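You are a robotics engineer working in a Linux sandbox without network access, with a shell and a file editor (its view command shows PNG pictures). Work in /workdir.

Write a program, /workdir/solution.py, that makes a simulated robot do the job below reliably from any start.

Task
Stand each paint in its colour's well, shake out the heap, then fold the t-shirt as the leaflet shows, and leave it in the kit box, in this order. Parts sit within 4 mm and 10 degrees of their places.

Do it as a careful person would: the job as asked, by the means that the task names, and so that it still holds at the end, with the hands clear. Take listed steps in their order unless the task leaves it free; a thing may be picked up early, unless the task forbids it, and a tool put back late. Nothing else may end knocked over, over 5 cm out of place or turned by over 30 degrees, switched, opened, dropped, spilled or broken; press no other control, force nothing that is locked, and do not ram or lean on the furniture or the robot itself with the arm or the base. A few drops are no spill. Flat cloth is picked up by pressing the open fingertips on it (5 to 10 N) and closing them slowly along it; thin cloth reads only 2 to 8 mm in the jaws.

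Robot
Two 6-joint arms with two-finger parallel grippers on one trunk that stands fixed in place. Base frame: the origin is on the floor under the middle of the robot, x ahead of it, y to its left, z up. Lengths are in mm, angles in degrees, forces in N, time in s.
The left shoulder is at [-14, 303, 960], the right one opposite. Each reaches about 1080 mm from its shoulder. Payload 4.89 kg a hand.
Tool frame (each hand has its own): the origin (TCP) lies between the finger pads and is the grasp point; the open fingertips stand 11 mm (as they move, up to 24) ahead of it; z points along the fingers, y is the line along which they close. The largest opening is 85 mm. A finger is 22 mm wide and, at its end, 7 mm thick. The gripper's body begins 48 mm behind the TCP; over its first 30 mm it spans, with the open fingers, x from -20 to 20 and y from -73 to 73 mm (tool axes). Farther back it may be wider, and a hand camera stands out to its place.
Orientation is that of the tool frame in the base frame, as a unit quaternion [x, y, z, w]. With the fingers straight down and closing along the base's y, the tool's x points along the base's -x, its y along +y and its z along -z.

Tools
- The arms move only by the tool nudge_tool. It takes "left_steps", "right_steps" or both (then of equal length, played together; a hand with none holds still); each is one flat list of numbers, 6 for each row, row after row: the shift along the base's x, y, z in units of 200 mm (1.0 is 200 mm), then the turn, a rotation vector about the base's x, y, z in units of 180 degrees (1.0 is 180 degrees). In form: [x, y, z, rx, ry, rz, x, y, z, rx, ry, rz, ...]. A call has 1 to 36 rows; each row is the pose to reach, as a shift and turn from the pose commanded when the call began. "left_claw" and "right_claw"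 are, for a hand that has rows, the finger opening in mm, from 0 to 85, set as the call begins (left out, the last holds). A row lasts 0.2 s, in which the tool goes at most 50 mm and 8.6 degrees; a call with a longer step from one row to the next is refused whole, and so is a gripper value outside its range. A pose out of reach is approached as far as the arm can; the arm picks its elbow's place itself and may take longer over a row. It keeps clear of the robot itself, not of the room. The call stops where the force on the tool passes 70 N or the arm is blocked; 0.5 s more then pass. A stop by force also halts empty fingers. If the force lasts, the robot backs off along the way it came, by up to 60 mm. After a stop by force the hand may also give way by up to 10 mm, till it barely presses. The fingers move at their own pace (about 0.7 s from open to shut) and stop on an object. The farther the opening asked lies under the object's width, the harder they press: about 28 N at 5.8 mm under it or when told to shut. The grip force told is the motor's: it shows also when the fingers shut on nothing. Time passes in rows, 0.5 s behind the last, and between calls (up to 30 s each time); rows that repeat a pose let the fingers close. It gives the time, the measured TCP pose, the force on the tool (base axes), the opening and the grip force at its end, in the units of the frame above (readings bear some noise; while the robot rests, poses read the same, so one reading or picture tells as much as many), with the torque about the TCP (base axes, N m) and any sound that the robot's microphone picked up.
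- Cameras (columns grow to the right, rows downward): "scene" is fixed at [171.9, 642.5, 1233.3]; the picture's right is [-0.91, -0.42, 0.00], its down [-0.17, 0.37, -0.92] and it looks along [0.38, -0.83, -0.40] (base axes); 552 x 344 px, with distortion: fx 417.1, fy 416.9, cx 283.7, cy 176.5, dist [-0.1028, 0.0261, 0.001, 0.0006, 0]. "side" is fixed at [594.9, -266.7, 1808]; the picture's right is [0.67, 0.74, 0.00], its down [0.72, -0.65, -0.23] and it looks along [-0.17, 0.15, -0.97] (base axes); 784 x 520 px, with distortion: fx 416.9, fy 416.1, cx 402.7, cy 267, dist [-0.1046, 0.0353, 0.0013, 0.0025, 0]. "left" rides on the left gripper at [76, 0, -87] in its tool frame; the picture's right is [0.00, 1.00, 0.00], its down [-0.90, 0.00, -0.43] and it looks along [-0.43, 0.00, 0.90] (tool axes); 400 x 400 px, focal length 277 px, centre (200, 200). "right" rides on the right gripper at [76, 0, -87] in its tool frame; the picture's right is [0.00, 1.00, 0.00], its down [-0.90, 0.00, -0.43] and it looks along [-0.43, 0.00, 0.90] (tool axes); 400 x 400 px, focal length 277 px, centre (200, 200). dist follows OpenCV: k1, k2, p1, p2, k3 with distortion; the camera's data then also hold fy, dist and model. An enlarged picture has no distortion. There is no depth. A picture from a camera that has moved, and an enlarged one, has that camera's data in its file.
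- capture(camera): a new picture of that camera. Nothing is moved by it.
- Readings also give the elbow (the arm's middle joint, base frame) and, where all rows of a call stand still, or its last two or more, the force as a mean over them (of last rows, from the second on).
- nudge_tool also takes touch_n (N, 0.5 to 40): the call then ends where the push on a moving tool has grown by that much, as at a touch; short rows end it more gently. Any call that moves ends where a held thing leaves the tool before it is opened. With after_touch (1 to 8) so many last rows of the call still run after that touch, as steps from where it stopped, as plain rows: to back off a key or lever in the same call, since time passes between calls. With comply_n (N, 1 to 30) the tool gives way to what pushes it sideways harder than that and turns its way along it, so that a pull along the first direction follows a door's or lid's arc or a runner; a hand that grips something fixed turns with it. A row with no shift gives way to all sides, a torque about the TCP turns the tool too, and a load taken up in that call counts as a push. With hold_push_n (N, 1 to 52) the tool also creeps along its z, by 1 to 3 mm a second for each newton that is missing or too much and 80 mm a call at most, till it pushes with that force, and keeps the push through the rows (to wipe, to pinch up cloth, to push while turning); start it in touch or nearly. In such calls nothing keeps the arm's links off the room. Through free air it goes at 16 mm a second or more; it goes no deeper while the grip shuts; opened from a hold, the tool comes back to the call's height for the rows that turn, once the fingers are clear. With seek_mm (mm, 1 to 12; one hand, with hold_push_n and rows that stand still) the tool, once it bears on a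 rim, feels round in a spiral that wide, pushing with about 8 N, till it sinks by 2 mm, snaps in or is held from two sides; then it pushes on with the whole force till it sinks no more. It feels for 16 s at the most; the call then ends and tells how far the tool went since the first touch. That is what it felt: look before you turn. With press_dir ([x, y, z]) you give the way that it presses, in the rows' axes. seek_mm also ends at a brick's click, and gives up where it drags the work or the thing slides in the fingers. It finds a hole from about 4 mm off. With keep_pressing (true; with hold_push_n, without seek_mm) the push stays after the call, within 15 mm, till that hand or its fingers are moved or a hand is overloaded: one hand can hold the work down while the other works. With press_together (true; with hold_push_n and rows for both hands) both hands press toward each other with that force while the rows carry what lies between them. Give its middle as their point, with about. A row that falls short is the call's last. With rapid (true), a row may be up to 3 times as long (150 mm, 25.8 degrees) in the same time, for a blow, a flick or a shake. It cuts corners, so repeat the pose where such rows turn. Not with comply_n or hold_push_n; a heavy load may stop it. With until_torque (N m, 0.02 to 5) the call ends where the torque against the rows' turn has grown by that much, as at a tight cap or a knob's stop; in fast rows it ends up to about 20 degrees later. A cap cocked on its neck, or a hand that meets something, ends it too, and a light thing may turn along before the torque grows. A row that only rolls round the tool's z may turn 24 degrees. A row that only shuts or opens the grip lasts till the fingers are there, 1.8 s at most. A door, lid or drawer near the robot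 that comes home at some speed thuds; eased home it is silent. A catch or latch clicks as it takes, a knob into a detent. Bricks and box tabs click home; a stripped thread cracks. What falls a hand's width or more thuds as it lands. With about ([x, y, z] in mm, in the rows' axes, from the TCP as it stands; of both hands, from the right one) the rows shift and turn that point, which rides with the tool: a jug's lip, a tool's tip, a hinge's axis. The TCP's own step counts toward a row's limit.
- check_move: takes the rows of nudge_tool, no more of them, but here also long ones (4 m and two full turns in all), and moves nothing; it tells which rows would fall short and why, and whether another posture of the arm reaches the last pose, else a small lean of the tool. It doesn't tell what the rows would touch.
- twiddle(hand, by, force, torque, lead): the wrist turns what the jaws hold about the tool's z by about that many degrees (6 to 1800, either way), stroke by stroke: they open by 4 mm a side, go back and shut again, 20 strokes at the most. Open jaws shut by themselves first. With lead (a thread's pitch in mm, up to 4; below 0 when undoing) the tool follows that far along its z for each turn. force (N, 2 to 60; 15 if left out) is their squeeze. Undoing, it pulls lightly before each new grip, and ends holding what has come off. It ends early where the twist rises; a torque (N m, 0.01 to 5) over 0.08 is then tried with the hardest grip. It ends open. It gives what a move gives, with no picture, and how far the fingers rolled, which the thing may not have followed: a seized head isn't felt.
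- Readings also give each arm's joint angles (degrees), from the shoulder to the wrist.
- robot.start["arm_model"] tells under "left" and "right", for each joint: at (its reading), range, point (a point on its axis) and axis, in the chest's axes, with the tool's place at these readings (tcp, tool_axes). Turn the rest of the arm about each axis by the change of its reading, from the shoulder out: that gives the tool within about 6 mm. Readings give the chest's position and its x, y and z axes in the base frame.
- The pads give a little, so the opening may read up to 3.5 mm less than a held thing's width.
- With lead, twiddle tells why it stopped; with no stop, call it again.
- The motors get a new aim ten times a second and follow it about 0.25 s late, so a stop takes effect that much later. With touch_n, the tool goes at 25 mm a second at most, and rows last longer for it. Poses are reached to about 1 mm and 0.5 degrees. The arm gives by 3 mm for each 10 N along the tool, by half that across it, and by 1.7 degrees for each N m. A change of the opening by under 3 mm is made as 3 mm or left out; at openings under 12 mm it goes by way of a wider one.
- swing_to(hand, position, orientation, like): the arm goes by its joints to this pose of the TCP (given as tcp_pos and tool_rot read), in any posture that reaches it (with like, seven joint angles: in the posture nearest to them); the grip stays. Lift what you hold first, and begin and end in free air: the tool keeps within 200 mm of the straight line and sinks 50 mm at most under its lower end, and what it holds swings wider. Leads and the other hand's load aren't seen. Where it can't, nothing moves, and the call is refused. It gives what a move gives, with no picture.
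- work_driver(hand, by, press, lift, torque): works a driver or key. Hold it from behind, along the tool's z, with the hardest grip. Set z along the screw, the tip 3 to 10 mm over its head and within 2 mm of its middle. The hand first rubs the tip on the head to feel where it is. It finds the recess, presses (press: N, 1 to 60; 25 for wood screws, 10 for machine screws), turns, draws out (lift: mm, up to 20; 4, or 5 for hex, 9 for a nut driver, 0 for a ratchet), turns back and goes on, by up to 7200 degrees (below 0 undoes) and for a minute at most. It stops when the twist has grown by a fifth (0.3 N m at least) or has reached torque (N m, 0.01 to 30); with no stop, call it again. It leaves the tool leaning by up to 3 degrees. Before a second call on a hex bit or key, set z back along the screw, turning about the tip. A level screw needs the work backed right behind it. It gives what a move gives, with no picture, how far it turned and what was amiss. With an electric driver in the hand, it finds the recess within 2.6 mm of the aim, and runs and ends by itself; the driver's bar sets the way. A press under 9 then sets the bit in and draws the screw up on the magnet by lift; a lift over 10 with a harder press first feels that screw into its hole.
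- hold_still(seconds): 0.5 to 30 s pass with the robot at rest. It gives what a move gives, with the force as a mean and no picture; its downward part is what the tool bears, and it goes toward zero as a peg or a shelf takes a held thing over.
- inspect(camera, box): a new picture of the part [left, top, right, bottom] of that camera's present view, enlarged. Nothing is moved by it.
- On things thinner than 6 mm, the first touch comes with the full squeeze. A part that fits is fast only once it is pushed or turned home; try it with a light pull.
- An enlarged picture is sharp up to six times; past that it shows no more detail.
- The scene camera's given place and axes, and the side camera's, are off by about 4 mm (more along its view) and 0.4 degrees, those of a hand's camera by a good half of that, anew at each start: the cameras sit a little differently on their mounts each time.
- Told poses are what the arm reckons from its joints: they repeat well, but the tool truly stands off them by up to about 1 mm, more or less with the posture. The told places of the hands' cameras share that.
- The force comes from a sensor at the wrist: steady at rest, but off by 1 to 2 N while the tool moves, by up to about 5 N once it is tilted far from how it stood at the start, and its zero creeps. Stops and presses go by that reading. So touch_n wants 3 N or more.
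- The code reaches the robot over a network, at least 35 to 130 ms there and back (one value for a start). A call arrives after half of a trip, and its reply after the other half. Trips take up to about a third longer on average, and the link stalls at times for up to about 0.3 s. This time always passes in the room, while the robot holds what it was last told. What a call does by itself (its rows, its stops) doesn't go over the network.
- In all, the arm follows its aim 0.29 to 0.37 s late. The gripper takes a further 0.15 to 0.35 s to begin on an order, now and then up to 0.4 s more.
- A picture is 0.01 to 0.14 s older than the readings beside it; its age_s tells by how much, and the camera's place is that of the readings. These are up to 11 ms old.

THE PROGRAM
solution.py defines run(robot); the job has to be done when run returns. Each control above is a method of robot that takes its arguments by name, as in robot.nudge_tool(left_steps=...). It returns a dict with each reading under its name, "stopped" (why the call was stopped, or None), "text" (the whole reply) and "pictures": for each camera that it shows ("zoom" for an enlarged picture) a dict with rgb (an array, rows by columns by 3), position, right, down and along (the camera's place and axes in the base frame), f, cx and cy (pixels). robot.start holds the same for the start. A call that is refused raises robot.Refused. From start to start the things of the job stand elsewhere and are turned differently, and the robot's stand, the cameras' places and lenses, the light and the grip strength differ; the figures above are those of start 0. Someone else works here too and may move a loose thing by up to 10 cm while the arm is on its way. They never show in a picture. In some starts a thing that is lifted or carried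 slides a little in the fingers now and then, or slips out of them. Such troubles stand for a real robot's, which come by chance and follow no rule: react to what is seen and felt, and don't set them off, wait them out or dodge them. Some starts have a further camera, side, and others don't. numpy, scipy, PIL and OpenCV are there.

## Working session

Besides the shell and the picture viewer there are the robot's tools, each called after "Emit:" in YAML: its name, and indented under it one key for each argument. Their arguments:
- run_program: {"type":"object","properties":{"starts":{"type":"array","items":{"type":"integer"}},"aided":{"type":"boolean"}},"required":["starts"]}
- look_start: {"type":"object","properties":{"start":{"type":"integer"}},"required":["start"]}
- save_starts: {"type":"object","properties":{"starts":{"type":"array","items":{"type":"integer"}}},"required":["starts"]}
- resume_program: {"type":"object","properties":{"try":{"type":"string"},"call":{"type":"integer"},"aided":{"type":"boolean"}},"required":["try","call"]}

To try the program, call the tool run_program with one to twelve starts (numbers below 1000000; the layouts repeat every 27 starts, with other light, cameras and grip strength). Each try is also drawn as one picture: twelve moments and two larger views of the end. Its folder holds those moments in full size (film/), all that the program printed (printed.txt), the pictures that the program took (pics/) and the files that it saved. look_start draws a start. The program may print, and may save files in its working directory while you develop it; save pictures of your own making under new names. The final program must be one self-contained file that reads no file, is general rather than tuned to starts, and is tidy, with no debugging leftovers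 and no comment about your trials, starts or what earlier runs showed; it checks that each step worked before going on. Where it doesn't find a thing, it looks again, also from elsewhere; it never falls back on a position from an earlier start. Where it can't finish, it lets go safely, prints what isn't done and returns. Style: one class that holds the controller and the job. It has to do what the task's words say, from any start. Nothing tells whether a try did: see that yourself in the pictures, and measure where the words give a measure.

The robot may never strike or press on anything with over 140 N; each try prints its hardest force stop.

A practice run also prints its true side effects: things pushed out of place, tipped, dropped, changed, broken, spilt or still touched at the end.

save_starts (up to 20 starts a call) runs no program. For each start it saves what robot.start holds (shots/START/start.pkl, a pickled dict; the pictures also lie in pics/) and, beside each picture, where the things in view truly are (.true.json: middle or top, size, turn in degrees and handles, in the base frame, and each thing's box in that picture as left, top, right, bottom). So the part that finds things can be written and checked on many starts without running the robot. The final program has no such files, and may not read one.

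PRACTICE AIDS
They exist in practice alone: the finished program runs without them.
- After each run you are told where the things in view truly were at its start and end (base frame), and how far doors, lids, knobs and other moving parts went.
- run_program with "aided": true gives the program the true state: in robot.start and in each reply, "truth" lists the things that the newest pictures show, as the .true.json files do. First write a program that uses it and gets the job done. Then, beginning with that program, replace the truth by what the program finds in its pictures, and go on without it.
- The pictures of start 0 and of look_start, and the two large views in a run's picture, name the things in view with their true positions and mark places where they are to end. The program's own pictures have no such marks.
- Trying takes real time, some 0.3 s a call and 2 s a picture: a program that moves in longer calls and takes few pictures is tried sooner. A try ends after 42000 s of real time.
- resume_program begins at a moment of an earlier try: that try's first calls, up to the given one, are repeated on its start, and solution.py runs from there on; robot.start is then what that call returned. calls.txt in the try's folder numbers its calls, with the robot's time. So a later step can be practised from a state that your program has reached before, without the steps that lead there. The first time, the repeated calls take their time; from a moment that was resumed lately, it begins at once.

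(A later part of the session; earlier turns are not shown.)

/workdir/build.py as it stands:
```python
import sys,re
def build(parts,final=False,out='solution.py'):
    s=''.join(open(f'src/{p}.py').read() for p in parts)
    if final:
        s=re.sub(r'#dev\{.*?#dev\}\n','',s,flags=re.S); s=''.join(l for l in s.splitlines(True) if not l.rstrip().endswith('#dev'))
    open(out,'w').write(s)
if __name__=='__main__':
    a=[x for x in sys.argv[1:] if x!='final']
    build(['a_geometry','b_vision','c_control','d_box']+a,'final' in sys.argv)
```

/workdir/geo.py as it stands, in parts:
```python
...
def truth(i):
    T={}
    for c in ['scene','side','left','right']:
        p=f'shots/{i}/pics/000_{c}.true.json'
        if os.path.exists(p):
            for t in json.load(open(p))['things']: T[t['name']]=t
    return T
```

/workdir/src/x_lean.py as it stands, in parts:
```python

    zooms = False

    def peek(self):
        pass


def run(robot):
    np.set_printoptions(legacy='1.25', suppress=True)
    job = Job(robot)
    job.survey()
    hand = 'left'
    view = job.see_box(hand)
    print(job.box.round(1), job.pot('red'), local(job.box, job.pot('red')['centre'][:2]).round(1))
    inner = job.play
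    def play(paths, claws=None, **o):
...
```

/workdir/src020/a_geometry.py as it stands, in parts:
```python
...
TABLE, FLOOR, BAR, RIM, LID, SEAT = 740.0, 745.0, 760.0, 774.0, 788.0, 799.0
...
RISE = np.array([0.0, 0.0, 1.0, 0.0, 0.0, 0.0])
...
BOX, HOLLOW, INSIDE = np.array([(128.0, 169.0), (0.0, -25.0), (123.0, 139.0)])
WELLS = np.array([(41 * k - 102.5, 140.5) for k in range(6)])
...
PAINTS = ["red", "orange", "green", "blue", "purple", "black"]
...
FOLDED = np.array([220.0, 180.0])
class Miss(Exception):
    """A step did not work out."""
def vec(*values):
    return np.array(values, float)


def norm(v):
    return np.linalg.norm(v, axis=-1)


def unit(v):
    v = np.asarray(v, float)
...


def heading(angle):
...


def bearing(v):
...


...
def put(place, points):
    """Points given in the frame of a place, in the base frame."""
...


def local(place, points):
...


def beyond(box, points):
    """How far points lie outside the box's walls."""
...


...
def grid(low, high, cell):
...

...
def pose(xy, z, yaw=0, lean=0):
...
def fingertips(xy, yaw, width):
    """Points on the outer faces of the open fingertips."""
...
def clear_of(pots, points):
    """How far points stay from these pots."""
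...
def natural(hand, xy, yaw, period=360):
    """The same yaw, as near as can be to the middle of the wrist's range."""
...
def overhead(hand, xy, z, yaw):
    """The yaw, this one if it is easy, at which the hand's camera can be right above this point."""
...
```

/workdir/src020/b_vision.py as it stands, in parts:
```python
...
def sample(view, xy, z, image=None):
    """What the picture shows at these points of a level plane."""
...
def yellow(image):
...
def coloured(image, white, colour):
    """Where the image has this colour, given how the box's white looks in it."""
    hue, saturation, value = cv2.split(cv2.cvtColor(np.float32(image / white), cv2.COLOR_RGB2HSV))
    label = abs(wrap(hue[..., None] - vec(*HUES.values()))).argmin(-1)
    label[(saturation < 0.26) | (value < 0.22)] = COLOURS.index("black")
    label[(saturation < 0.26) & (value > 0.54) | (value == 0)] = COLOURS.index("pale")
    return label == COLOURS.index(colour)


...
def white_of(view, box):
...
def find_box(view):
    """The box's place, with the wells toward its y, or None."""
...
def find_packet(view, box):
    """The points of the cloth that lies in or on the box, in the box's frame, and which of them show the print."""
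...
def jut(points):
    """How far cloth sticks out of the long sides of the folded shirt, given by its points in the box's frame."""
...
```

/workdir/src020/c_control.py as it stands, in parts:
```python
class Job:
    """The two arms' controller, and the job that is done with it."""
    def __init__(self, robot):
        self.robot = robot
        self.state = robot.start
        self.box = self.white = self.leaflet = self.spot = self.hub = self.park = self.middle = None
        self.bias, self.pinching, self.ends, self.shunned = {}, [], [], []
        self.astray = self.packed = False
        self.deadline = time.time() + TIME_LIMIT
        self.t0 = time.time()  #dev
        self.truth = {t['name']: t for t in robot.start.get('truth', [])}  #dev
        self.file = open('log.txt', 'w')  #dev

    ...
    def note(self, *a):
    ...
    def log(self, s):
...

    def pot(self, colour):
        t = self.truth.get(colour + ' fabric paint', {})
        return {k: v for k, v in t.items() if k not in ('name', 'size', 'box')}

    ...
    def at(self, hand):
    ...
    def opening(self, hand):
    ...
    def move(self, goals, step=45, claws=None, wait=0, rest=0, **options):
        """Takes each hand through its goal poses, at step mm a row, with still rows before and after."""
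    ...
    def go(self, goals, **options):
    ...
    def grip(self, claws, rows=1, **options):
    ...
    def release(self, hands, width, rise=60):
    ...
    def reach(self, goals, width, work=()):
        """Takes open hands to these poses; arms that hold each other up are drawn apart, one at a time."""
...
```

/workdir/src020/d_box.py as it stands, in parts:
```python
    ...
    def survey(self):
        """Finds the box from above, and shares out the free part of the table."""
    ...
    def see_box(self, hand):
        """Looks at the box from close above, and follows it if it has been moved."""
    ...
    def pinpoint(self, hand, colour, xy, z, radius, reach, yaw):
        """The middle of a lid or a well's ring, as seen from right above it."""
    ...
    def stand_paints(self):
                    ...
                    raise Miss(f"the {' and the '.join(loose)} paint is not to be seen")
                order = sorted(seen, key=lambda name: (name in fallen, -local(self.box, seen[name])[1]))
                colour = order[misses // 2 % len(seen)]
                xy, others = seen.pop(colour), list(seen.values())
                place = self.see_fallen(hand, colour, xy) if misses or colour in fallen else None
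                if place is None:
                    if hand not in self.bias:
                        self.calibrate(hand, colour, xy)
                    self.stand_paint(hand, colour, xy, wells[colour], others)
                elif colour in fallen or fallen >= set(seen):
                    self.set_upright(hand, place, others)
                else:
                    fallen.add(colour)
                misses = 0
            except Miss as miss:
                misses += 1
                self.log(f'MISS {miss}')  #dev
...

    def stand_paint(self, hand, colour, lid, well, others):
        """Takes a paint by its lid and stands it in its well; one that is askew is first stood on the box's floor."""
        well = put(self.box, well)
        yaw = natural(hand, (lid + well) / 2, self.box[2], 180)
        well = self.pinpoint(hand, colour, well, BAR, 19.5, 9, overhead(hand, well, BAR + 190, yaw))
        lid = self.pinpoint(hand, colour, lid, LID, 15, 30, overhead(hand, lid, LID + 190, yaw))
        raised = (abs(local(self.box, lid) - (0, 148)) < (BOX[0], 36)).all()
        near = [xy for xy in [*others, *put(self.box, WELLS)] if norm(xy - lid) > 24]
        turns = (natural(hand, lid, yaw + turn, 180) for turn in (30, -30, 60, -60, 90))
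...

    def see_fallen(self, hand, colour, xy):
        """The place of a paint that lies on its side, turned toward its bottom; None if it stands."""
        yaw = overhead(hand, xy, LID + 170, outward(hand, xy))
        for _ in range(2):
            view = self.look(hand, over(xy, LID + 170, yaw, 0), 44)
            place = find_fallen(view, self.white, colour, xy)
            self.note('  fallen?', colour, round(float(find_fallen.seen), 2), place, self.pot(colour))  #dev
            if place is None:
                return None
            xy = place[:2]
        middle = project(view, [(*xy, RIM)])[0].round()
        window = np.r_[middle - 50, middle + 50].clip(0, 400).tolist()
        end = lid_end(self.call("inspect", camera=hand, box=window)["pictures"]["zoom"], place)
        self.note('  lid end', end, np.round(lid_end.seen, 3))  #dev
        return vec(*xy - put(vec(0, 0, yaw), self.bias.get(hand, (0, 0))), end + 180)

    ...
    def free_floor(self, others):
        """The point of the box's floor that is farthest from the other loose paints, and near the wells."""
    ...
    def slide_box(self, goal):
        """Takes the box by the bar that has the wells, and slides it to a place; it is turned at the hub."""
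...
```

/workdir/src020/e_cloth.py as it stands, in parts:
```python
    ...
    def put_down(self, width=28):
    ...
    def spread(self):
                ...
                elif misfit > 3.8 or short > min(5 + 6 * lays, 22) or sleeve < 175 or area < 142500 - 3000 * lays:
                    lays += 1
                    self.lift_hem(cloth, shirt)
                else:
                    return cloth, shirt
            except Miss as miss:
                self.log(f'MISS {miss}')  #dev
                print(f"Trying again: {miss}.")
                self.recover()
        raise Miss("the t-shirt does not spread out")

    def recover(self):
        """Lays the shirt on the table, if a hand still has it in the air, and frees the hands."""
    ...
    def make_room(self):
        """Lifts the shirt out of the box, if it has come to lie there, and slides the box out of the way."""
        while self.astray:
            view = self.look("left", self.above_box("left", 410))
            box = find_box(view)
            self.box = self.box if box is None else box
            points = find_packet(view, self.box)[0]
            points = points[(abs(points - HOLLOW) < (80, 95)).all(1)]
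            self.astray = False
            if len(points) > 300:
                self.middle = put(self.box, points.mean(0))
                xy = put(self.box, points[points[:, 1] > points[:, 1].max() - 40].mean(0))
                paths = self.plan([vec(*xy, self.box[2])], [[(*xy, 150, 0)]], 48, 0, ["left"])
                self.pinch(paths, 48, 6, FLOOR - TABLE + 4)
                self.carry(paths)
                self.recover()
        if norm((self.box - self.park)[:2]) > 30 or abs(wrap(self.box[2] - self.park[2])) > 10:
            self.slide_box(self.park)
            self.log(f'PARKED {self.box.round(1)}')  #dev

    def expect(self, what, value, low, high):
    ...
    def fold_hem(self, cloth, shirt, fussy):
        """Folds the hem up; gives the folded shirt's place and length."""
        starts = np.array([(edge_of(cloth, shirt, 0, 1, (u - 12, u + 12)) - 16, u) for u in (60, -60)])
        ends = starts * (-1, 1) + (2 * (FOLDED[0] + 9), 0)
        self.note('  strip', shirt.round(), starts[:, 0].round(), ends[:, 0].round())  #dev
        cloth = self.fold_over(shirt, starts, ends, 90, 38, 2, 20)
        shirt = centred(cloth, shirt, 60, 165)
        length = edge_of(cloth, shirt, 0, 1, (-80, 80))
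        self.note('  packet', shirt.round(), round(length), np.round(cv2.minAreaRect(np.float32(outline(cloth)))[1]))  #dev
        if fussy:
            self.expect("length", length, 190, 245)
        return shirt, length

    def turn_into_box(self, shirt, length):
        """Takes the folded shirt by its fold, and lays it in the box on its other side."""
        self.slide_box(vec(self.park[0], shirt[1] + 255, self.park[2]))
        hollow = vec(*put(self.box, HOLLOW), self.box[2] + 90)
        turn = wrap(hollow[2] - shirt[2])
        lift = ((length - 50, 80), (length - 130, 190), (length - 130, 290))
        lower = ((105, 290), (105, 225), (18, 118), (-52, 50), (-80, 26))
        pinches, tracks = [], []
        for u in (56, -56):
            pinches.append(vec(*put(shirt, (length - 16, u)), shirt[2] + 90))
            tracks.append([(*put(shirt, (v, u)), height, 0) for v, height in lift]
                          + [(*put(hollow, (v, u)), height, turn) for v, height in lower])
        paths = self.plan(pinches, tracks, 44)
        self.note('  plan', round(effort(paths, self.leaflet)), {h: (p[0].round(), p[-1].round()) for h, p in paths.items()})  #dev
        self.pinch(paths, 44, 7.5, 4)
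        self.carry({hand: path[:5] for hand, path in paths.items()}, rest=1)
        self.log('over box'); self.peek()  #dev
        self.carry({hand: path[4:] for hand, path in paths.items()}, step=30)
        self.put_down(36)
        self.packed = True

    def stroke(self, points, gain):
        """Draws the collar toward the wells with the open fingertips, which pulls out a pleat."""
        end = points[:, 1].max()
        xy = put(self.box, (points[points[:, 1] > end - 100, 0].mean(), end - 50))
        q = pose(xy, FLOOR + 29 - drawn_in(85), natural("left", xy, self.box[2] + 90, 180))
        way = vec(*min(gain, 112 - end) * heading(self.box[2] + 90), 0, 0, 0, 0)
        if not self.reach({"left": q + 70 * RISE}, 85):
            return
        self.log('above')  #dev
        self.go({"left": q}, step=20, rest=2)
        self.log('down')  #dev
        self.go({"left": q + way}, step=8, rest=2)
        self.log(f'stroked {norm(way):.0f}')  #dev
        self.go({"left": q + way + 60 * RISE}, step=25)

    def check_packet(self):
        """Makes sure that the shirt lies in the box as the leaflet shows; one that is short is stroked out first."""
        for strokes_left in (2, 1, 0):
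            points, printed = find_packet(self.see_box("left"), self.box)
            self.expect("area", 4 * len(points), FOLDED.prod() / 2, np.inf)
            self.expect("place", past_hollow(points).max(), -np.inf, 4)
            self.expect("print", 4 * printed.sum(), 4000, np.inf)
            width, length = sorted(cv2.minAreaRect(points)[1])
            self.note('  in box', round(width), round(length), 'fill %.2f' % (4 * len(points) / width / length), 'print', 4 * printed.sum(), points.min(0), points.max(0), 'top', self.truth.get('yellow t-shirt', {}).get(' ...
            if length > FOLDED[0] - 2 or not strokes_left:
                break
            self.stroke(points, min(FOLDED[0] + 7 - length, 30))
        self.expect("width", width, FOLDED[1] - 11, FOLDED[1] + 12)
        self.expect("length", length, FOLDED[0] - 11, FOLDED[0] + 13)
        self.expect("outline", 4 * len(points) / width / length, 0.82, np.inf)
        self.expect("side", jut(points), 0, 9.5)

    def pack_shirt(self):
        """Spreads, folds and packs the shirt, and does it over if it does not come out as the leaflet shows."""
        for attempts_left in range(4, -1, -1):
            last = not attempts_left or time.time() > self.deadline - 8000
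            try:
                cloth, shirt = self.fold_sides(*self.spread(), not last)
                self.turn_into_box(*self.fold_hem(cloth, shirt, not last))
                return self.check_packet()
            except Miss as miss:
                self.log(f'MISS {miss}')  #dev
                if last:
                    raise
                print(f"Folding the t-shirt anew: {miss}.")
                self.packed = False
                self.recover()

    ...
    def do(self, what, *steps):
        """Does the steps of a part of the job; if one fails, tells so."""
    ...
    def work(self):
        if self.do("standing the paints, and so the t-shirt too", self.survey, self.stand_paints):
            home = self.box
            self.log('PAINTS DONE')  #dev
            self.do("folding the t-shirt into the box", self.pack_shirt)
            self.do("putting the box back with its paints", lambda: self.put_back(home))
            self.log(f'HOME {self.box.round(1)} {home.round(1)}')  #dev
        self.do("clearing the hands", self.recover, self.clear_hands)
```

```bash
cd /workdir && grep -n "FOLDED\[0\]" src014/e_cloth.py src015/e_cloth.py | cut -c1-150; cat > t_seq.py <<'E'
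# every in-box measurement of a batch: t_seq.py BATCH
import sys,json,glob,re,numpy as np,cv2
from PIL import Image
sys.path.insert(0,'/tmp'); import vis as S
def load(p):
    v=json.load(open(p[:-4]+'.json')); v['rgb']=np.array(Image.open(p).convert('RGB')); return v
for d in sorted(glob.glob(f'runs/{sys.argv[1]}_start*'))[int(sys.argv[2])::2]:
    ps=sorted(glob.glob(d+'/pics/*left.png')+glob.glob(d+'/pics/*right.png'),key=lambda p:int(p.split('/')[-1].split('_')[0]))
    out=[]
    for p in ps:
        n=int(p.split('/')[-1].split('_')[0])
        if n<130: continue
        j=json.load(open(p[:-4]+'.json'))
        if abs(j['position'][2]-1150)>4: continue
        v=load(p); box=S.find_box(v)
        if box is None: continue
        pts,pr=S.find_packet(v,box)
        if len(pts)>3000:
            w,l=sorted(cv2.minAreaRect(pts)[1]); out.append(f'{n}{p[-8]} {w:.0f}x{l:.0f} j{S.jut(pts):.0f}')
    print(d[14:],' | '.join(out))
E
python t_seq.py 020 0 > a.txt & python t_seq.py 020 1 > b.txt; wait; cat a.txt b.txt | sort
```

```text
src014/e_cloth.py:263:        self.expect("length", length, FOLDED[0] - 13, FOLDED[0] + 14)
src015/e_cloth.py:307:        self.expect("length", length, FOLDED[0] - 12, FOLDED[0] + 14)
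216 234l 186x224 j9 | 236l 186x224 j9 | 246l 185x237 j10 | 255l 186x238 j11 | 258l 186x238 j11
219 251l 198x224 j22 | 253l 198x224 j22 | 453l 170x214 j7 | 459l 169x232 j9 | 461l 169x232 j8 | 469l 170x232 j8 | 472l 171x232 j8 | 475l 170x232 j8
221 417l 201x224 j2 | 419l 201x223 j2 | 588l 183x230 j2 | 590l 183x230 j2 | 599l 183x229 j2 | 602l 183x229 j2
225 251l 178x225 j5 | 253l 179x225 j6 | 263l 179x230 j4 | 266l 179x230 j4
226 264l 186x221 j4 | 266l 186x221 j3 | 275l 185x223 j4 | 278l 186x223 j3
230 235l 182x218 j2 | 243l 180x226 j2 | 381l 186x228 j5 | 383l 186x228 j6 | 391l 186x228 j6 | 394l 186x228 j6
231 227l 182x226 j2 | 229l 182x226 j2 | 238l 184x226 j2 | 246l 184x226 j2 | 249l 184x226 j3
236 233l 191x217 j4 | 239l 187x230 j4 | 241l 187x230 j4 | 250l 187x232 j4 | 253l 187x231 j4
237 271l 174x218 j2 | 277l 175x223 j4 | 279l 175x223 j3 | 288l 174x226 j2 | 291l 174x228 j2
238 219l 180x224 j4 | 221l 180x224 j4 | 230l 181x226 j4 | 233l 183x227 j3
239 238l 186x223 j6 | 240l 186x224 j6 | 249l 186x224 j6 | 252l 186x224 j5
242 
```

```bash
cd /workdir && grep -n -A10 "def fold_hem" src015/e_cloth.py | cut -c1-160; for d in runs/015_start*; do echo -n "${d#*start}: "; grep -E "  strip|  packet|in box" $d/log.txt | head -n 3 | sed -e 's/  strip \[[^]]*\]//' -e 's/  packet \[[^]]*\]/pk/' -e 's/fill.*//' | tr '\n' ' ' | tr -s ' '; echo; done; python - <<'E'
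import glob,json,numpy as np,cv2,sys
from PIL import Image
sys.path.insert(0,'/tmp'); import vis as S
def load(p):
    v=json.load(open(p[:-4]+'.json')); v['rgb']=np.array(Image.open(p).convert('RGB')); return v
t=[]
for s,n in (('216',236),('216',246),('225',253),('225',263),('219',251),('219',453),('219',459),('221',417)):
    v=load(f'/workdir/runs/020_start{s}/pics/{n}_left.png'); box=S.find_box(v)
    xy=S.grid((-140,-180),(140,195),1.15); a=S.sample(v,S.put(box,xy),S.FLOOR+14).copy(); cv2.putText(a,f'{s} {n}',(14,26),0,.5,(0,0,255),1); t.append(a)
Image.fromarray(np.vstack([np.hstack(t[:4]),np.hstack(t[4:])])).save('/workdir/view/m.png')
E
```

```text
265:    def fold_hem(self, cloth, shirt, fussy):
266-        """Folds the hem up; gives the folded shirt's place and length."""
267-        starts = np.array([(edge_of(cloth, shirt, 0, 1, (u - 12, u + 12)) - 16, u) for u in (60, -60)])
268-        ends = starts * (-1, 1) + (2 * self.v['crease'], 0)
269-        self.note('  strip', shirt.round(), starts[:, 0].round(), ends[:, 0].round())  #dev
270-        cloth = self.fold_over(shirt, starts, ends, 90, 38, 2, 20)
271-        shirt = centred(cloth, shirt, (30, 190))
272-        length = edge_of(cloth, shirt, 0, 1, (-80, 80))
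273-        self.note('  packet', shirt.round(), round(length), np.round(cv2.minAreaRect(np.float32(outline(cloth)))[1]))  #dev
274-        if fussy:
275-            self.expect("length", length, 190, 245)
135:  [421. 404.] [41. 58.] pk 211 [188. 222.] in box 177 225 
138:  [408. 407.] [54. 55.] pk 221 [228. 180.] in box 181 217 
140:  [426. 418.] [36. 44.] pk 211 [188. 222.] in box 186 228 
144:  [430. 412.] [32. 50.] pk 217 [226. 184.] in box 178 218 
145:  [422. 416.] [40. 46.] pk 209 [190. 214.] in box 187 220 
149:  [420. 414.] [42. 48.] pk 210 [219. 176.] in box 180 229 
150:  [430. 418.] [32. 44.] pk 211 [196. 216.] in box 190 206 
154:  [424. 415.] [38. 47.] pk 212 [178. 220.] in box 177 216 
157:  [422. 414.] [40. 48.] pk 212 [174. 218.] in box 178 204 
159:  [414. 408.] [48. 54.] pk 218 [222. 175.] in box 171 218 
160:  [420. 412.] [42. 50.] pk 208 [219. 176.] in box 188 213 
161:  [410. 404.] [52. 58.] pk 216 [174. 226.] in box 171 224 
```

View /workdir/view/m.png

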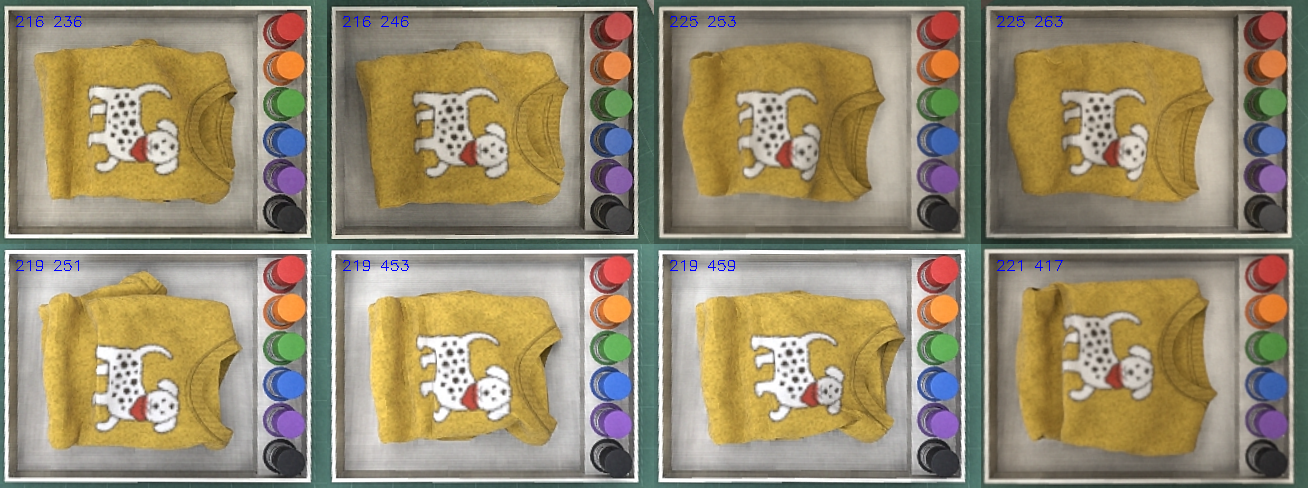

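```bash
cd /workdir && python - <<'E'
import glob,json,numpy as np,cv2,sys
from PIL import Image
sys.path.insert(0,'/tmp'); import vis as S
def load(p):
    v=json.load(open(p[:-4]+'.json')); v['rgb']=np.array(Image.open(p).convert('RGB')); return v
for s,n in (('219',469),('219',472),('219',475),('216',258),('237',291),('230',394)):
    v=load(f'/workdir/runs/020_start{s}/pics/{n}_left.png'); box=S.find_box(v); white=S.white_of(v,box)
    xy=S.put(box,S.grid(-S.BOX-110,S.BOX+110,1)); im=S.sample(v,xy,S.LID); o=[]
    for c,w in zip(S.PAINTS,S.WELLS):
        lid=S.norm(xy-S.put(box,w))<10.5; d,l=np.percentile((im[lid]/white).max(1),(4,96)); o.append(f'{c} {l-d:.2f}/{l:.2f}/{S.coloured(im,white,c)[lid].mean():.2f}')
    hsv=cv2.cvtColor(np.float32(im/white),cv2.COLOR_RGB2HSV)[S.norm(xy-S.put(box,S.WELLS[1]))<10.5]
    print(s,n,white.round(),*o,'hue',np.percentile(hsv[:,0],(5,50,95)).round())
# 221: all views of the cloth
ps=sorted(glob.glob('/workdir/runs/020_start221/pics/*left.png')+glob.glob('/workdir/runs/020_start221/pics/*right.png'),key=lambda p:int(p.split('/')[-1].split('_')[0]))
t=[]
for p in ps:
    n=int(p.split('/')[-1].split('_')[0]); j=json.load(open(p[:-4]+'.json'))
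    if n>100 and j['position'][2]>1300:
        v=load(p); a=S.sample(v,S.grid((130,-420),(850,420),4.6),S.TABLE).copy(); cv2.putText(a,f'{n}',(2,14),0,.5,(255,255,255),1); t.append(a)
while len(t)%7: t.append(t[0]*0)
Image.fromarray(np.vstack([np.hstack(t[i:i+7]) for i in range(0,len(t),7)])).save('/workdir/view/m.png')
E
ls runs/020_start230/pics | grep -E "^2[34].*png" | tr '\n' ' '; grep -n "" runs/020_start230/calls.txt | sed -n 196,222p | awk '{printf "%s:%s:%s ",$1,$2,substr($4,1,3)}'; cat runs/020_start230/pics/235_left.json
```

```text
219 469 [208. 186. 175.] red 0.03/1.14/1.00 orange 0.01/1.23/0.96 green 0.08/1.04/1.00 blue 0.06/1.34/1.00 purple 0.07/1.22/1.00 black 0.09/0.44/0.95 hue [31. 32. 33.]
219 472 [219. 197. 183.] red 0.04/1.16/1.00 orange 0.01/1.16/0.02 green 0.06/1.02/1.00 blue 0.07/1.36/1.00 purple 0.06/1.21/1.00 black 0.09/0.44/0.92 hue [34. 35. 36.]
219 475 [206. 185. 173.] red 0.04/1.16/1.00 orange 0.01/1.24/1.00 green 0.06/1.02/1.00 blue 0.06/1.35/1.00 purple 0.05/1.20/1.00 black 0.08/0.44/0.96 hue [30. 31. 32.]
216 258 [165. 152. 132.] red 0.07/1.22/1.00 orange 0.05/1.47/1.00 green 0.06/1.08/1.00 blue 0.05/1.45/1.00 purple 0.07/1.33/1.00 black 0.10/0.58/0.57 hue [23. 24. 25.]
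237 291 [172. 162. 146.] red 0.05/1.04/1.00 orange 0.04/1.28/1.00 green 0.06/0.85/1.00 blue 0.03/1.10/1.00 purple 0.05/1.07/1.00 black 0.05/0.48/1.00 hue [25. 25. 26.]
230 394 [163. 148. 131.] red 0.04/1.05/1.00 orange 0.06/1.31/1.00 green 0.07/0.88/1.00 blue 0.05/1.15/1.00 purple 0.08/1.08/1.00 black 0.08/0.50/1.00 hue [24. 25. 26.]
235_left.png 243_left.png 196:196:398.7:cap 197:197:401.7:nud 198:198:403.6:nud 199:199:405.1:nud 200:200:406.2:nud 201:201:408.1:nud 202:202:410.6:nud 203:203:410.7:cap 204:204:412.9:nud 205:205:414.3:nud 206:206:415.2:nud 207:207:417.1:nud 208:208:418.5:nud 209:209:420.6:nud 210:210:427.1:nud 211:211:428.9:nud 212:212:431.2:nud 213:213:433.6:nud 214:214:433.6:cap 215:215:435.4:nud 216:216:435.4:cap 217:217:439.6:nud 218:218:440.9:nud 219:219:442.7:nud 220:220:444.2:nud 221:221:447.1:nud 222:222:450.4:nud {"position": [445.6, 273.3, 1150.2], "right": [1.0, -0.0043, -0.0032], "down": [-0.0035, -0.9732, 0.2297], "along": [-0.0041, -0.2297, -0.9732], "f": 277.2, "cx": 200.0, "cy": 200.0, "age_s": 0.028}
```

View /workdir/view/m.png

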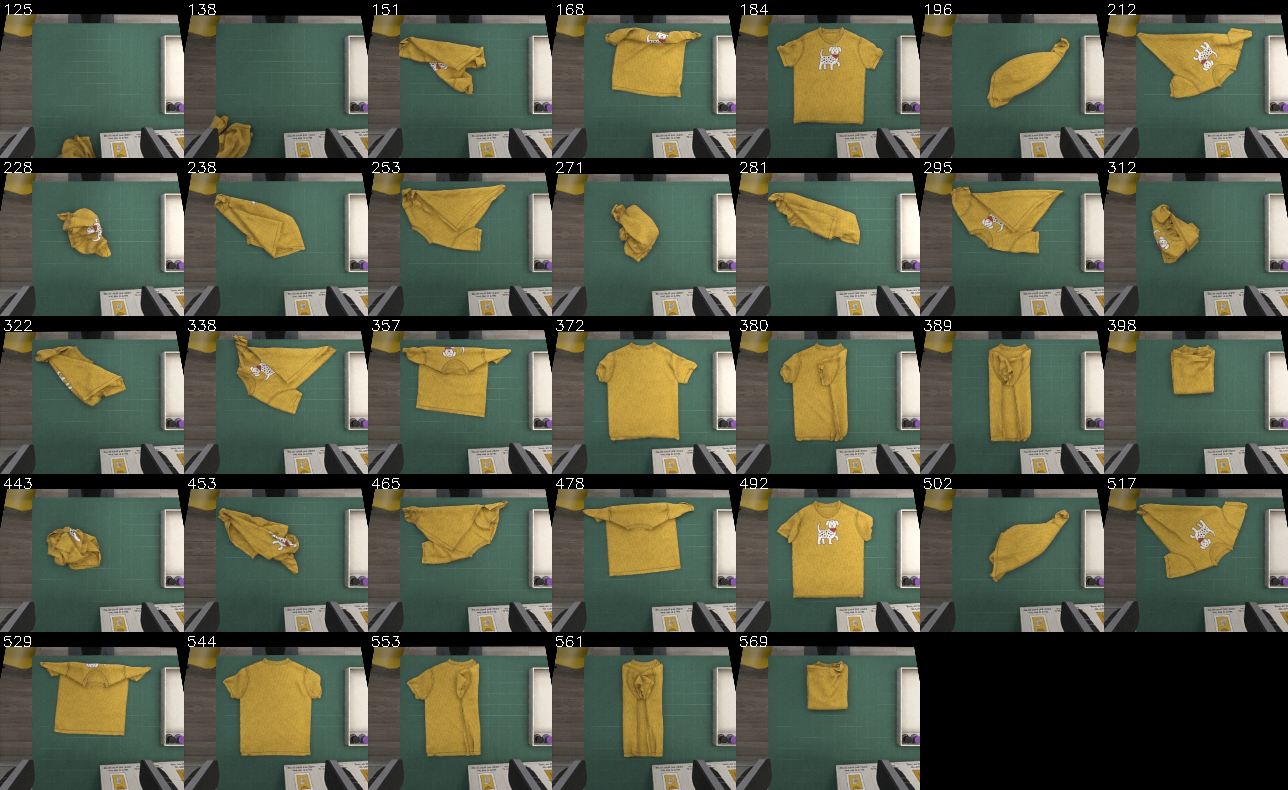

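```bash
cd /workdir && python - <<'E'
def sub(p,*pairs):
    s=open(p).read()
    for a,b in pairs:
        assert s.count(a)==1,(p,a,s.count(a)); s=s.replace(a,b)
    open(p,'w').write(s)
sub('src/b_vision.py',
('''    """Where the image has this colour, given how the box's white looks in it."""
    hue, saturation, value = cv2.split(cv2.cvtColor(np.float32(image / white), cv2.COLOR_RGB2HSV))
''','''    """Where the image has this colour, given how the box's white looks in it; glare turns a hue toward yellow."""
    hue, saturation, value = cv2.split(cv2.cvtColor(np.float32(image / white), cv2.COLOR_RGB2HSV))
    hue -= 7 * (image[..., 0] > 249)
'''))
s=open('src/d_box.py').read()
a=s.index("    def stand_paint(self"); b=s.index("    def see_fallen(")
s=s[:a]+'''    def take_paint(self, hand, lid, yaw, others, raised, righting):
        """Grips a paint by its lid; for righting one that leans out of a well, the fingers close along its lean."""
        wells = put(self.box, WELLS)
        lean = min(lid - wells, key=norm)
        if raised and righting and 8 < norm(lean) < 36:
            q, width = pose(lid - lean / 2, SEAT, natural(hand, lid, bearing(lean) + 90, 180)), 42 + norm(lean)
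        else:
            near = [xy for xy in [*others, *wells] if norm(xy - lid) > 24]
            turns = (natural(hand, lid, yaw + turn, 180) for turn in (30, -30, 60, -60, 90))
            grasp = max(yaw, *turns, key=lambda turn: min(clear_of(near, fingertips(lid, turn, 44)), 3))
            q, width = pose(lid, SEAT + 5 * raised, grasp), 44
        above = [pose(q, z, q[3]) for z in (SEAT + 70, SEAT + 22 + 15 * raised)]
        self.go({hand: above}, claws={hand: width}, step=25, rest=1)
        self.go({hand: q}, touch_n=6)
        self.grip({hand: 24})
        self.log(f'gripped raised {raised} lean {lean.round()} width {width:.0f}')  #dev
        if not 27 < self.opening(hand) < 41:
            raise Miss("the paint is not between the fingers")
        return q[3]

    def stand_paint(self, hand, colour, lid, well, others, righting):
        """Takes a paint and stands it in its well; one that is askew is first stood on the box's floor."""
        well = put(self.box, well)
        yaw = natural(hand, (lid + well) / 2, self.box[2], 180)
        well = self.pinpoint(hand, colour, well, BAR, 19.5, 9, overhead(hand, well, BAR + 190, yaw))
        lid = self.pinpoint(hand, colour, lid, LID, 15, 30, overhead(hand, lid, LID + 190, yaw))
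        raised = (abs(local(self.box, lid) - (0, 148)) < (BOX[0], 36)).all()
        self.note('  take', colour, local(self.box, lid).round(), self.pot(colour))  #dev
        grasp = self.take_paint(hand, lid, yaw, others, raised, righting)
        if not raised and self.opening(hand) < 32.5:
            before = well - 45 * heading(self.box[2] + 90)
            crowded = any(norm(np.linspace(lid, before, 30) - other).min() < 44 for other in others)
            z = SEAT + (52 if crowded or beyond(self.box, lid) > 0 else 26)
            self.sabotage(hand, colour, [pose(lid, z, grasp), pose(before, z, yaw), pose(well, z, yaw)])  #dev
            if self.move({hand: [pose(lid, z, grasp), pose(before, z, yaw), pose(well, z, yaw)]}, step=25, rest=1):
                self.move({hand: pose(well, SEAT + 20, yaw)}, step=15, rest=1)
                self.move({hand: pose(well, SEAT - 0.5, yaw)}, touch_n=4)
                self.log(f'down {self.at(hand).round(1)}')  #dev
                if self.at(hand)[2] > SEAT + 10 and self.opening(hand) > 27:
                    self.grip({hand: 24}, 2, hold_push_n=7, seek_mm=4)
                    self.log(f'SEEK {self.at(hand).round(1)} {self.state["text"][:300]}')  #dev
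        self.check_paint(hand, colour)
        if norm(self.at(hand)[:2] - well) > 6 or self.at(hand)[2] > SEAT + 8 or raised:
            free = self.free_floor(others)
            lifted = pose(self.at(hand), SEAT + 60, self.at(hand)[3])
            self.move({hand: [lifted, pose(free, SEAT + 60, yaw), pose(free, SEAT + 8, yaw)]}, step=25)
            self.check_paint(hand, colour)
            self.move({hand: pose(free, SEAT - 16, yaw)}, touch_n=4)
            self.log('set on the floor')  #dev
        self.release([hand], 42)

    def check_paint(self, hand, colour):
        if self.opening(hand) < 27:
            raise Miss(f"the {colour} paint slipped out of the fingers")

'''+s[b:]
open('src/d_box.py','w').write(s)
sub('src/d_box.py',("self.stand_paint(hand, colour, xy, wells[colour], others)","self.stand_paint(hand, colour, xy, wells[colour], others, misses % 3 < 2)"))
sub('src/c_control.py',("    def pot(self, colour):","    def sabotage(self, *a):\n        pass\n\n    def pot(self, colour):"))

sub('src/e_cloth.py',
("2 * (FOLDED[0] + 9)","2 * (FOLDED[0] + 3)"),
('self.expect("length", length, 190, 245)','self.expect("length", length, 186, 236)'),
("""        self.put_down(36)
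        self.packed = True
""","""        self.put_down(36)
"""),
('''        """Lifts the shirt out of the box, if it has come to lie there, and slides the box out of the way."""
''','''        """Slides the box out of the way, and lifts the shirt out of it if it has come to lie there."""
        if self.packed:
            self.slide_box(self.park)
            self.packed = False
'''),
("""        if not self.reach({"left": q + 70 * RISE}, 85):
            return
        self.log('above')  #dev
        self.go({"left": q}, step=20, rest=2)
        self.log('down')  #dev
        self.go({"left": q + way}, step=8, rest=2)
        self.log(f'stroked {norm(way):.0f}')  #dev
        self.go({"left": q + way + 60 * RISE}, step=25)
""","""        if self.reach({"left": q + 70 * RISE}, 85) and self.move({"left": q}, step=20, rest=2):
            self.move({"left": q + way}, step=8, rest=2)
            self.log(f'stroked {norm(way):.0f}')  #dev
        self.move({"left": self.lifted("left", LID + 50)}, step=25, rest=1)
"""),
("""            self.expect("print", 4 * printed.sum(), 4000, np.inf)
""","""            self.packed = True
            self.expect("print", 4 * printed.sum(), 4000, np.inf)
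"""),
("""            if length > FOLDED[0] - 2 or not strokes_left:
                break
            self.stroke(points, min(FOLDED[0] + 7 - length, 30))
""","""            if length > FOLDED[0] - 5 or not strokes_left:
                break
            self.stroke(points, min(FOLDED[0] + 4 - length, 30))
"""),
("""    def pack_shirt(self):
        \"\"\"Spreads, folds and packs the shirt, and does it over if it does not come out as the leaflet shows.\"\"\"
""","""    def pack_shirt(self, home):
        \"\"\"Spreads, folds and packs the shirt and slides the box home; does it over if it is not as the leaflet shows.\"\"\"
"""),
("""                return self.check_packet()
""","""                self.check_packet()
                self.slide_box(home)
                return self.check_packet()
"""),
("""                self.packed = False
                self.recover()
""","""                self.recover()
"""),
('self.do("folding the t-shirt into the box", self.pack_shirt)','self.do("folding the t-shirt into the box", lambda: self.pack_shirt(home))'),
)
open('src/x_lean.py','w').write('''
    zooms = False

    def peek(self):
        pass


def run(robot):
    np.set_printoptions(legacy='1.25', suppress=True)
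    job = Job(robot)
    job.survey()
    job.do('paints', job.stand_paints)
    job.log('END')
''')
E
python build.py e_cloth x_lean; python -c "import solution"
```

```text
(no output)
```

Emit:
resume_program:
  try: "020_start242"
  call: 73
  aided: true

```text
start 242: the program ran to its end; ended at 248 s after 74 calls; force stops 0; side effects: none; picture: runs/022_start242/film.png
truly, at the start (base frame, mm): kit box middle [484.0, -39.0, 757.0], turned -124.0 degrees; red fabric paint middle [437.0, -88.0, 766.0], turned -124.0 degrees; orange fabric paint middle [450.0, 62.0, 766.0], turned -124.0 degrees; green fabric paint middle [475.0, -34.0, 766.0], turned -124.0 degrees; blue fabric paint middle [373.0, -47.0, 766.0], turned -124.0 degrees; purple fabric paint middle [514.0, 18.0, 766.0], turned -124.0 degrees; black fabric paint middle [407.0, 9.0, 766.0], turned -124.0 degrees; kit box inside top [463.0, -25.0, 745.0], turned -124.0 degrees; yellow t-shirt middle [899.0, -181.0, 772.0], its own corners (two of the hem, then the upper outer ends) [[820.0, -176.0, 741.0], [893.0, -176.0, 741.0], [937.0, -285.0, 741.0], [854.0, -98.0, 741.0]], the middle of its top edge [980.0, -213.0, 745.0], 21% lying open; stamping kit leaflet middle [853.0, 304.0, 873.0], turned -86.0 degrees
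truly, at the end (base frame, mm): kit box middle [489.0, -40.0, 757.0], turned -124.0 degrees; red fabric paint middle [662.0, -36.0, 766.0], turned -115.0 degrees; orange fabric paint middle [639.0, -69.0, 766.0], turned -124.0 degrees; green fabric paint middle [617.0, -102.0, 766.0], turned -124.0 degrees; blue fabric paint middle [594.0, -137.0, 766.0], turned -124.0 degrees; purple fabric paint middle [570.0, -172.0, 766.0], turned -125.0 degrees; black fabric paint middle [547.0, -204.0, 766.0], turned -125.0 degrees; kit box inside top [468.0, -26.0, 745.0], turned -124.0 degrees; yellow t-shirt middle [899.0, -181.0, 772.0], its own corners (two of the hem, then the upper outer ends) [[820.0, -176.0, 741.0], [893.0, -176.0, 741.0], [937.0, -285.0, 741.0], [854.0, -98.0, 741.0]], the middle of its top edge [980.0, -213.0, 745.0], 21% lying open
```

Emit:
resume_program:
  try: "020_start242"
  call: 47
  aided: true

```text
start 242: the program ran to its end; ended at 196 s after 74 calls; force stops 0; side effects: none; picture: runs/023_start242/film.png
truly, at the start (base frame, mm): kit box middle [484.0, -39.0, 757.0], turned -124.0 degrees; red fabric paint middle [437.0, -88.0, 766.0], turned -124.0 degrees; orange fabric paint middle [450.0, 62.0, 766.0], turned -124.0 degrees; green fabric paint middle [475.0, -34.0, 766.0], turned -124.0 degrees; blue fabric paint middle [373.0, -47.0, 766.0], turned -124.0 degrees; purple fabric paint middle [514.0, 18.0, 766.0], turned -124.0 degrees; black fabric paint middle [407.0, 9.0, 766.0], turned -124.0 degrees; kit box inside top [463.0, -25.0, 745.0], turned -124.0 degrees; yellow t-shirt middle [899.0, -181.0, 772.0], its own corners (two of the hem, then the upper outer ends) [[820.0, -176.0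, 741.0], [893.0, -176.0, 741.0], [937.0, -285.0, 741.0], [854.0, -98.0, 741.0]], the middle of its top edge [980.0, -213.0, 745.0], 21% lying open; stamping kit leaflet middle [853.0, 304.0, 873.0], turned -86.0 degrees
truly, at the end (base frame, mm): kit box middle [482.0, -39.0, 757.0], turned -123.0 degrees; red fabric paint middle [656.0, -31.0, 766.0], turned -115.0 degrees; orange fabric paint middle [634.0, -65.0, 766.0], turned -124.0 degrees; green fabric paint middle [612.0, -99.0, 766.0], turned -123.0 degrees; blue fabric paint middle [590.0, -134.0, 766.0], turned -124.0 degrees; purple fabric paint middle [567.0, -169.0, 766.0], turned -124.0 degrees; black fabric paint middle [543.0, -203.0, 766.0], turned -123.0 degrees; kit box inside top [461.0, -25.0, 745.0], turned -123.0 degrees; yellow t-shirt middle [899.0, -181.0, 772.0], its own corners (two of the hem, then the upper outer ends) [[820.0, -176.0, 741.0], [893.0, -176.0, 741.0], [937.0, -285.0, 741.0], [854.0, -98.0, 741.0]], the middle of its top edge [980.0, -213.0, 745.0], 21% lying open
```

```bash
cd /workdir && for d in runs/02[23]_start242; do echo == $d; grep -E "take|gripped|MISS|floor|stopped|fallen|END" $d/log.txt | sed -e 's/^\[[0-9.]*s real [0-9]*\] //' -e 's/ L\[.*\] o\([0-9.]*\) F.* R\[.*/ o\1/' | cut -c1-170 | head -n 14; done
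```

```text
== runs/022_start242
  take red [-102.  155.] {'centre': [669.0, -39.0, 776.0], 'yaw': -118.0, 'tilt': 40, 'foot_top_z': [748.0, 803.0]}
gripped raised True lean [12. -8.] width 57 o34.4
  stopped: stopped in row 1 (left hand): the force on the tool changed by as much as was asked; the commanded pose now li
set on the floor o33.2
  take red [ 0. 32.] {'centre': [517.0, -61.0, 766.0], 'yaw': -115.0, 'tilt': 0, 'foot_top_z': [745.0, 788.0]}
gripped raised False lean [-78.  78.] width 44 o29.6
  stopped: stopped in row 1 (left hand): the force on the tool changed by as much as was asked; the commanded pose now li
  take orange [-66. -87.] {'centre': [456.0, 61.0, 766.0], 'yaw': -124.0, 'tilt': 0, 'foot_top_z': [745.0, 788.0]}
gripped raised False lean [-186.  132.] width 44 o30.0
  take blue [ 68. -91.] {'centre': [377.0, -47.0, 766.0], 'yaw': -124.0, 'tilt': 0, 'foot_top_z': [745.0, 788.0]}
gripped raised False lean [-195.  125.] width 44 o30.0
  take black [  2. -93.] {'centre': [413.0, 9.0, 766.0], 'yaw': -124.0, 'tilt': 0, 'foot_top_z': [745.0, 788.0]}
gripped raised False lean [-182.  147.] width 44 o30.0
END o85.2
== runs/023_start242
  take red [-100.  152.] {'centre': [660.0, -34.0, 778.0], 'yaw': -128.0, 'tilt': 57, 'foot_top_z': [752.0, 804.0]}
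gripped raised True lean [ 8. -8.] width 54 o34.8
  stopped: stopped in row 1 (left hand): the force on the tool changed by as much as was asked; the commanded pose now li
set on the floor o32.0
  take red [ 2. 33.] {'centre': [511.0, -61.0, 766.0], 'yaw': -115.0, 'tilt': 0, 'foot_top_z': [745.0, 788.0]}
gripped raised False lean [-80.  74.] width 44 o29.6
  take orange [-67. -86.] {'centre': [449.0, 62.0, 766.0], 'yaw': -123.0, 'tilt': 0, 'foot_top_z': [745.0, 788.0]}
gripped raised False lean [-186.  129.] width 44 o30.0
  take blue [ 68. -91.] {'centre': [371.0, -47.0, 766.0], 'yaw': -123.0, 'tilt': 0, 'foot_top_z': [745.0, 788.0]}
gripped raised False lean [-196.  122.] width 44 o30.0
  stopped: stopped in row 1 (left hand): the force on the tool changed by as much as was asked; the commanded pose now li
  take black [  2. -93.] {'centre': [406.0, 9.0, 766.0], 'yaw': -123.0, 'tilt': 0, 'foot_top_z': [745.0, 788.0]}
gripped raised False lean [-184.  144.] width 44 o30.0
END o84.8
```

```bash
cd /workdir && cat > src/x_drop.py <<'E'

    zooms = False
    dropped = None

    def peek(self):
        pass

    def sabotage(self, hand, colour, path):
        if self.dropped is None:
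            self.dropped = set(); self.rng = np.random.default_rng(int(self.box[0] * 1000))
        if colour in self.dropped:
            return
        self.dropped.add(colour)
        if self.rng.random() < 0.65:
            way = unit(path[2] - path[1]); d = self.rng.uniform(-4, 34); side = vec(-way[1], way[0], 0, 0, 0, 0) * self.rng.uniform(-5, 5)
            moving = self.rng.random() < 0.6
            self.move({hand: [path[0], path[1], path[2] - (d + 12 * moving) * way + side]}, step=25, rest=1)
            self.move({hand: [self.at(hand) + 24 * moving * way, self.at(hand) + 24 * moving * way + 5 * RISE]}, claws={hand: 40}, step=8)
            self.log(f'DROP {colour} {d:.0f} {moving}')
            raise Miss('scaffold')


def run(robot):
    np.set_printoptions(legacy='1.25', suppress=True)
    import builtins; out = builtins.print
    job = Job(robot)
    globals()['print'] = lambda *a, **k: out(*a, **k) if 'file' in k or 'Not done' in str(a[0]) else None
    job.survey()
    start = job.box
    job.do('paints', job.stand_paints)
    job.see_box('left')
    b = job.truth['kit box']; box = vec(*b['centre'][:2], b['yaw'])
    job.note('RESULT', (job.box - start).round(), [(round(norm(local(box, job.pot(c)['centre'][:2]) - w)), job.pot(c)['tilt']) for c, w in zip(PAINTS, WELLS)])
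    job.log('END')
E
python build.py e_cloth x_drop; python -c "import solution"
```

```text
(no output)
```

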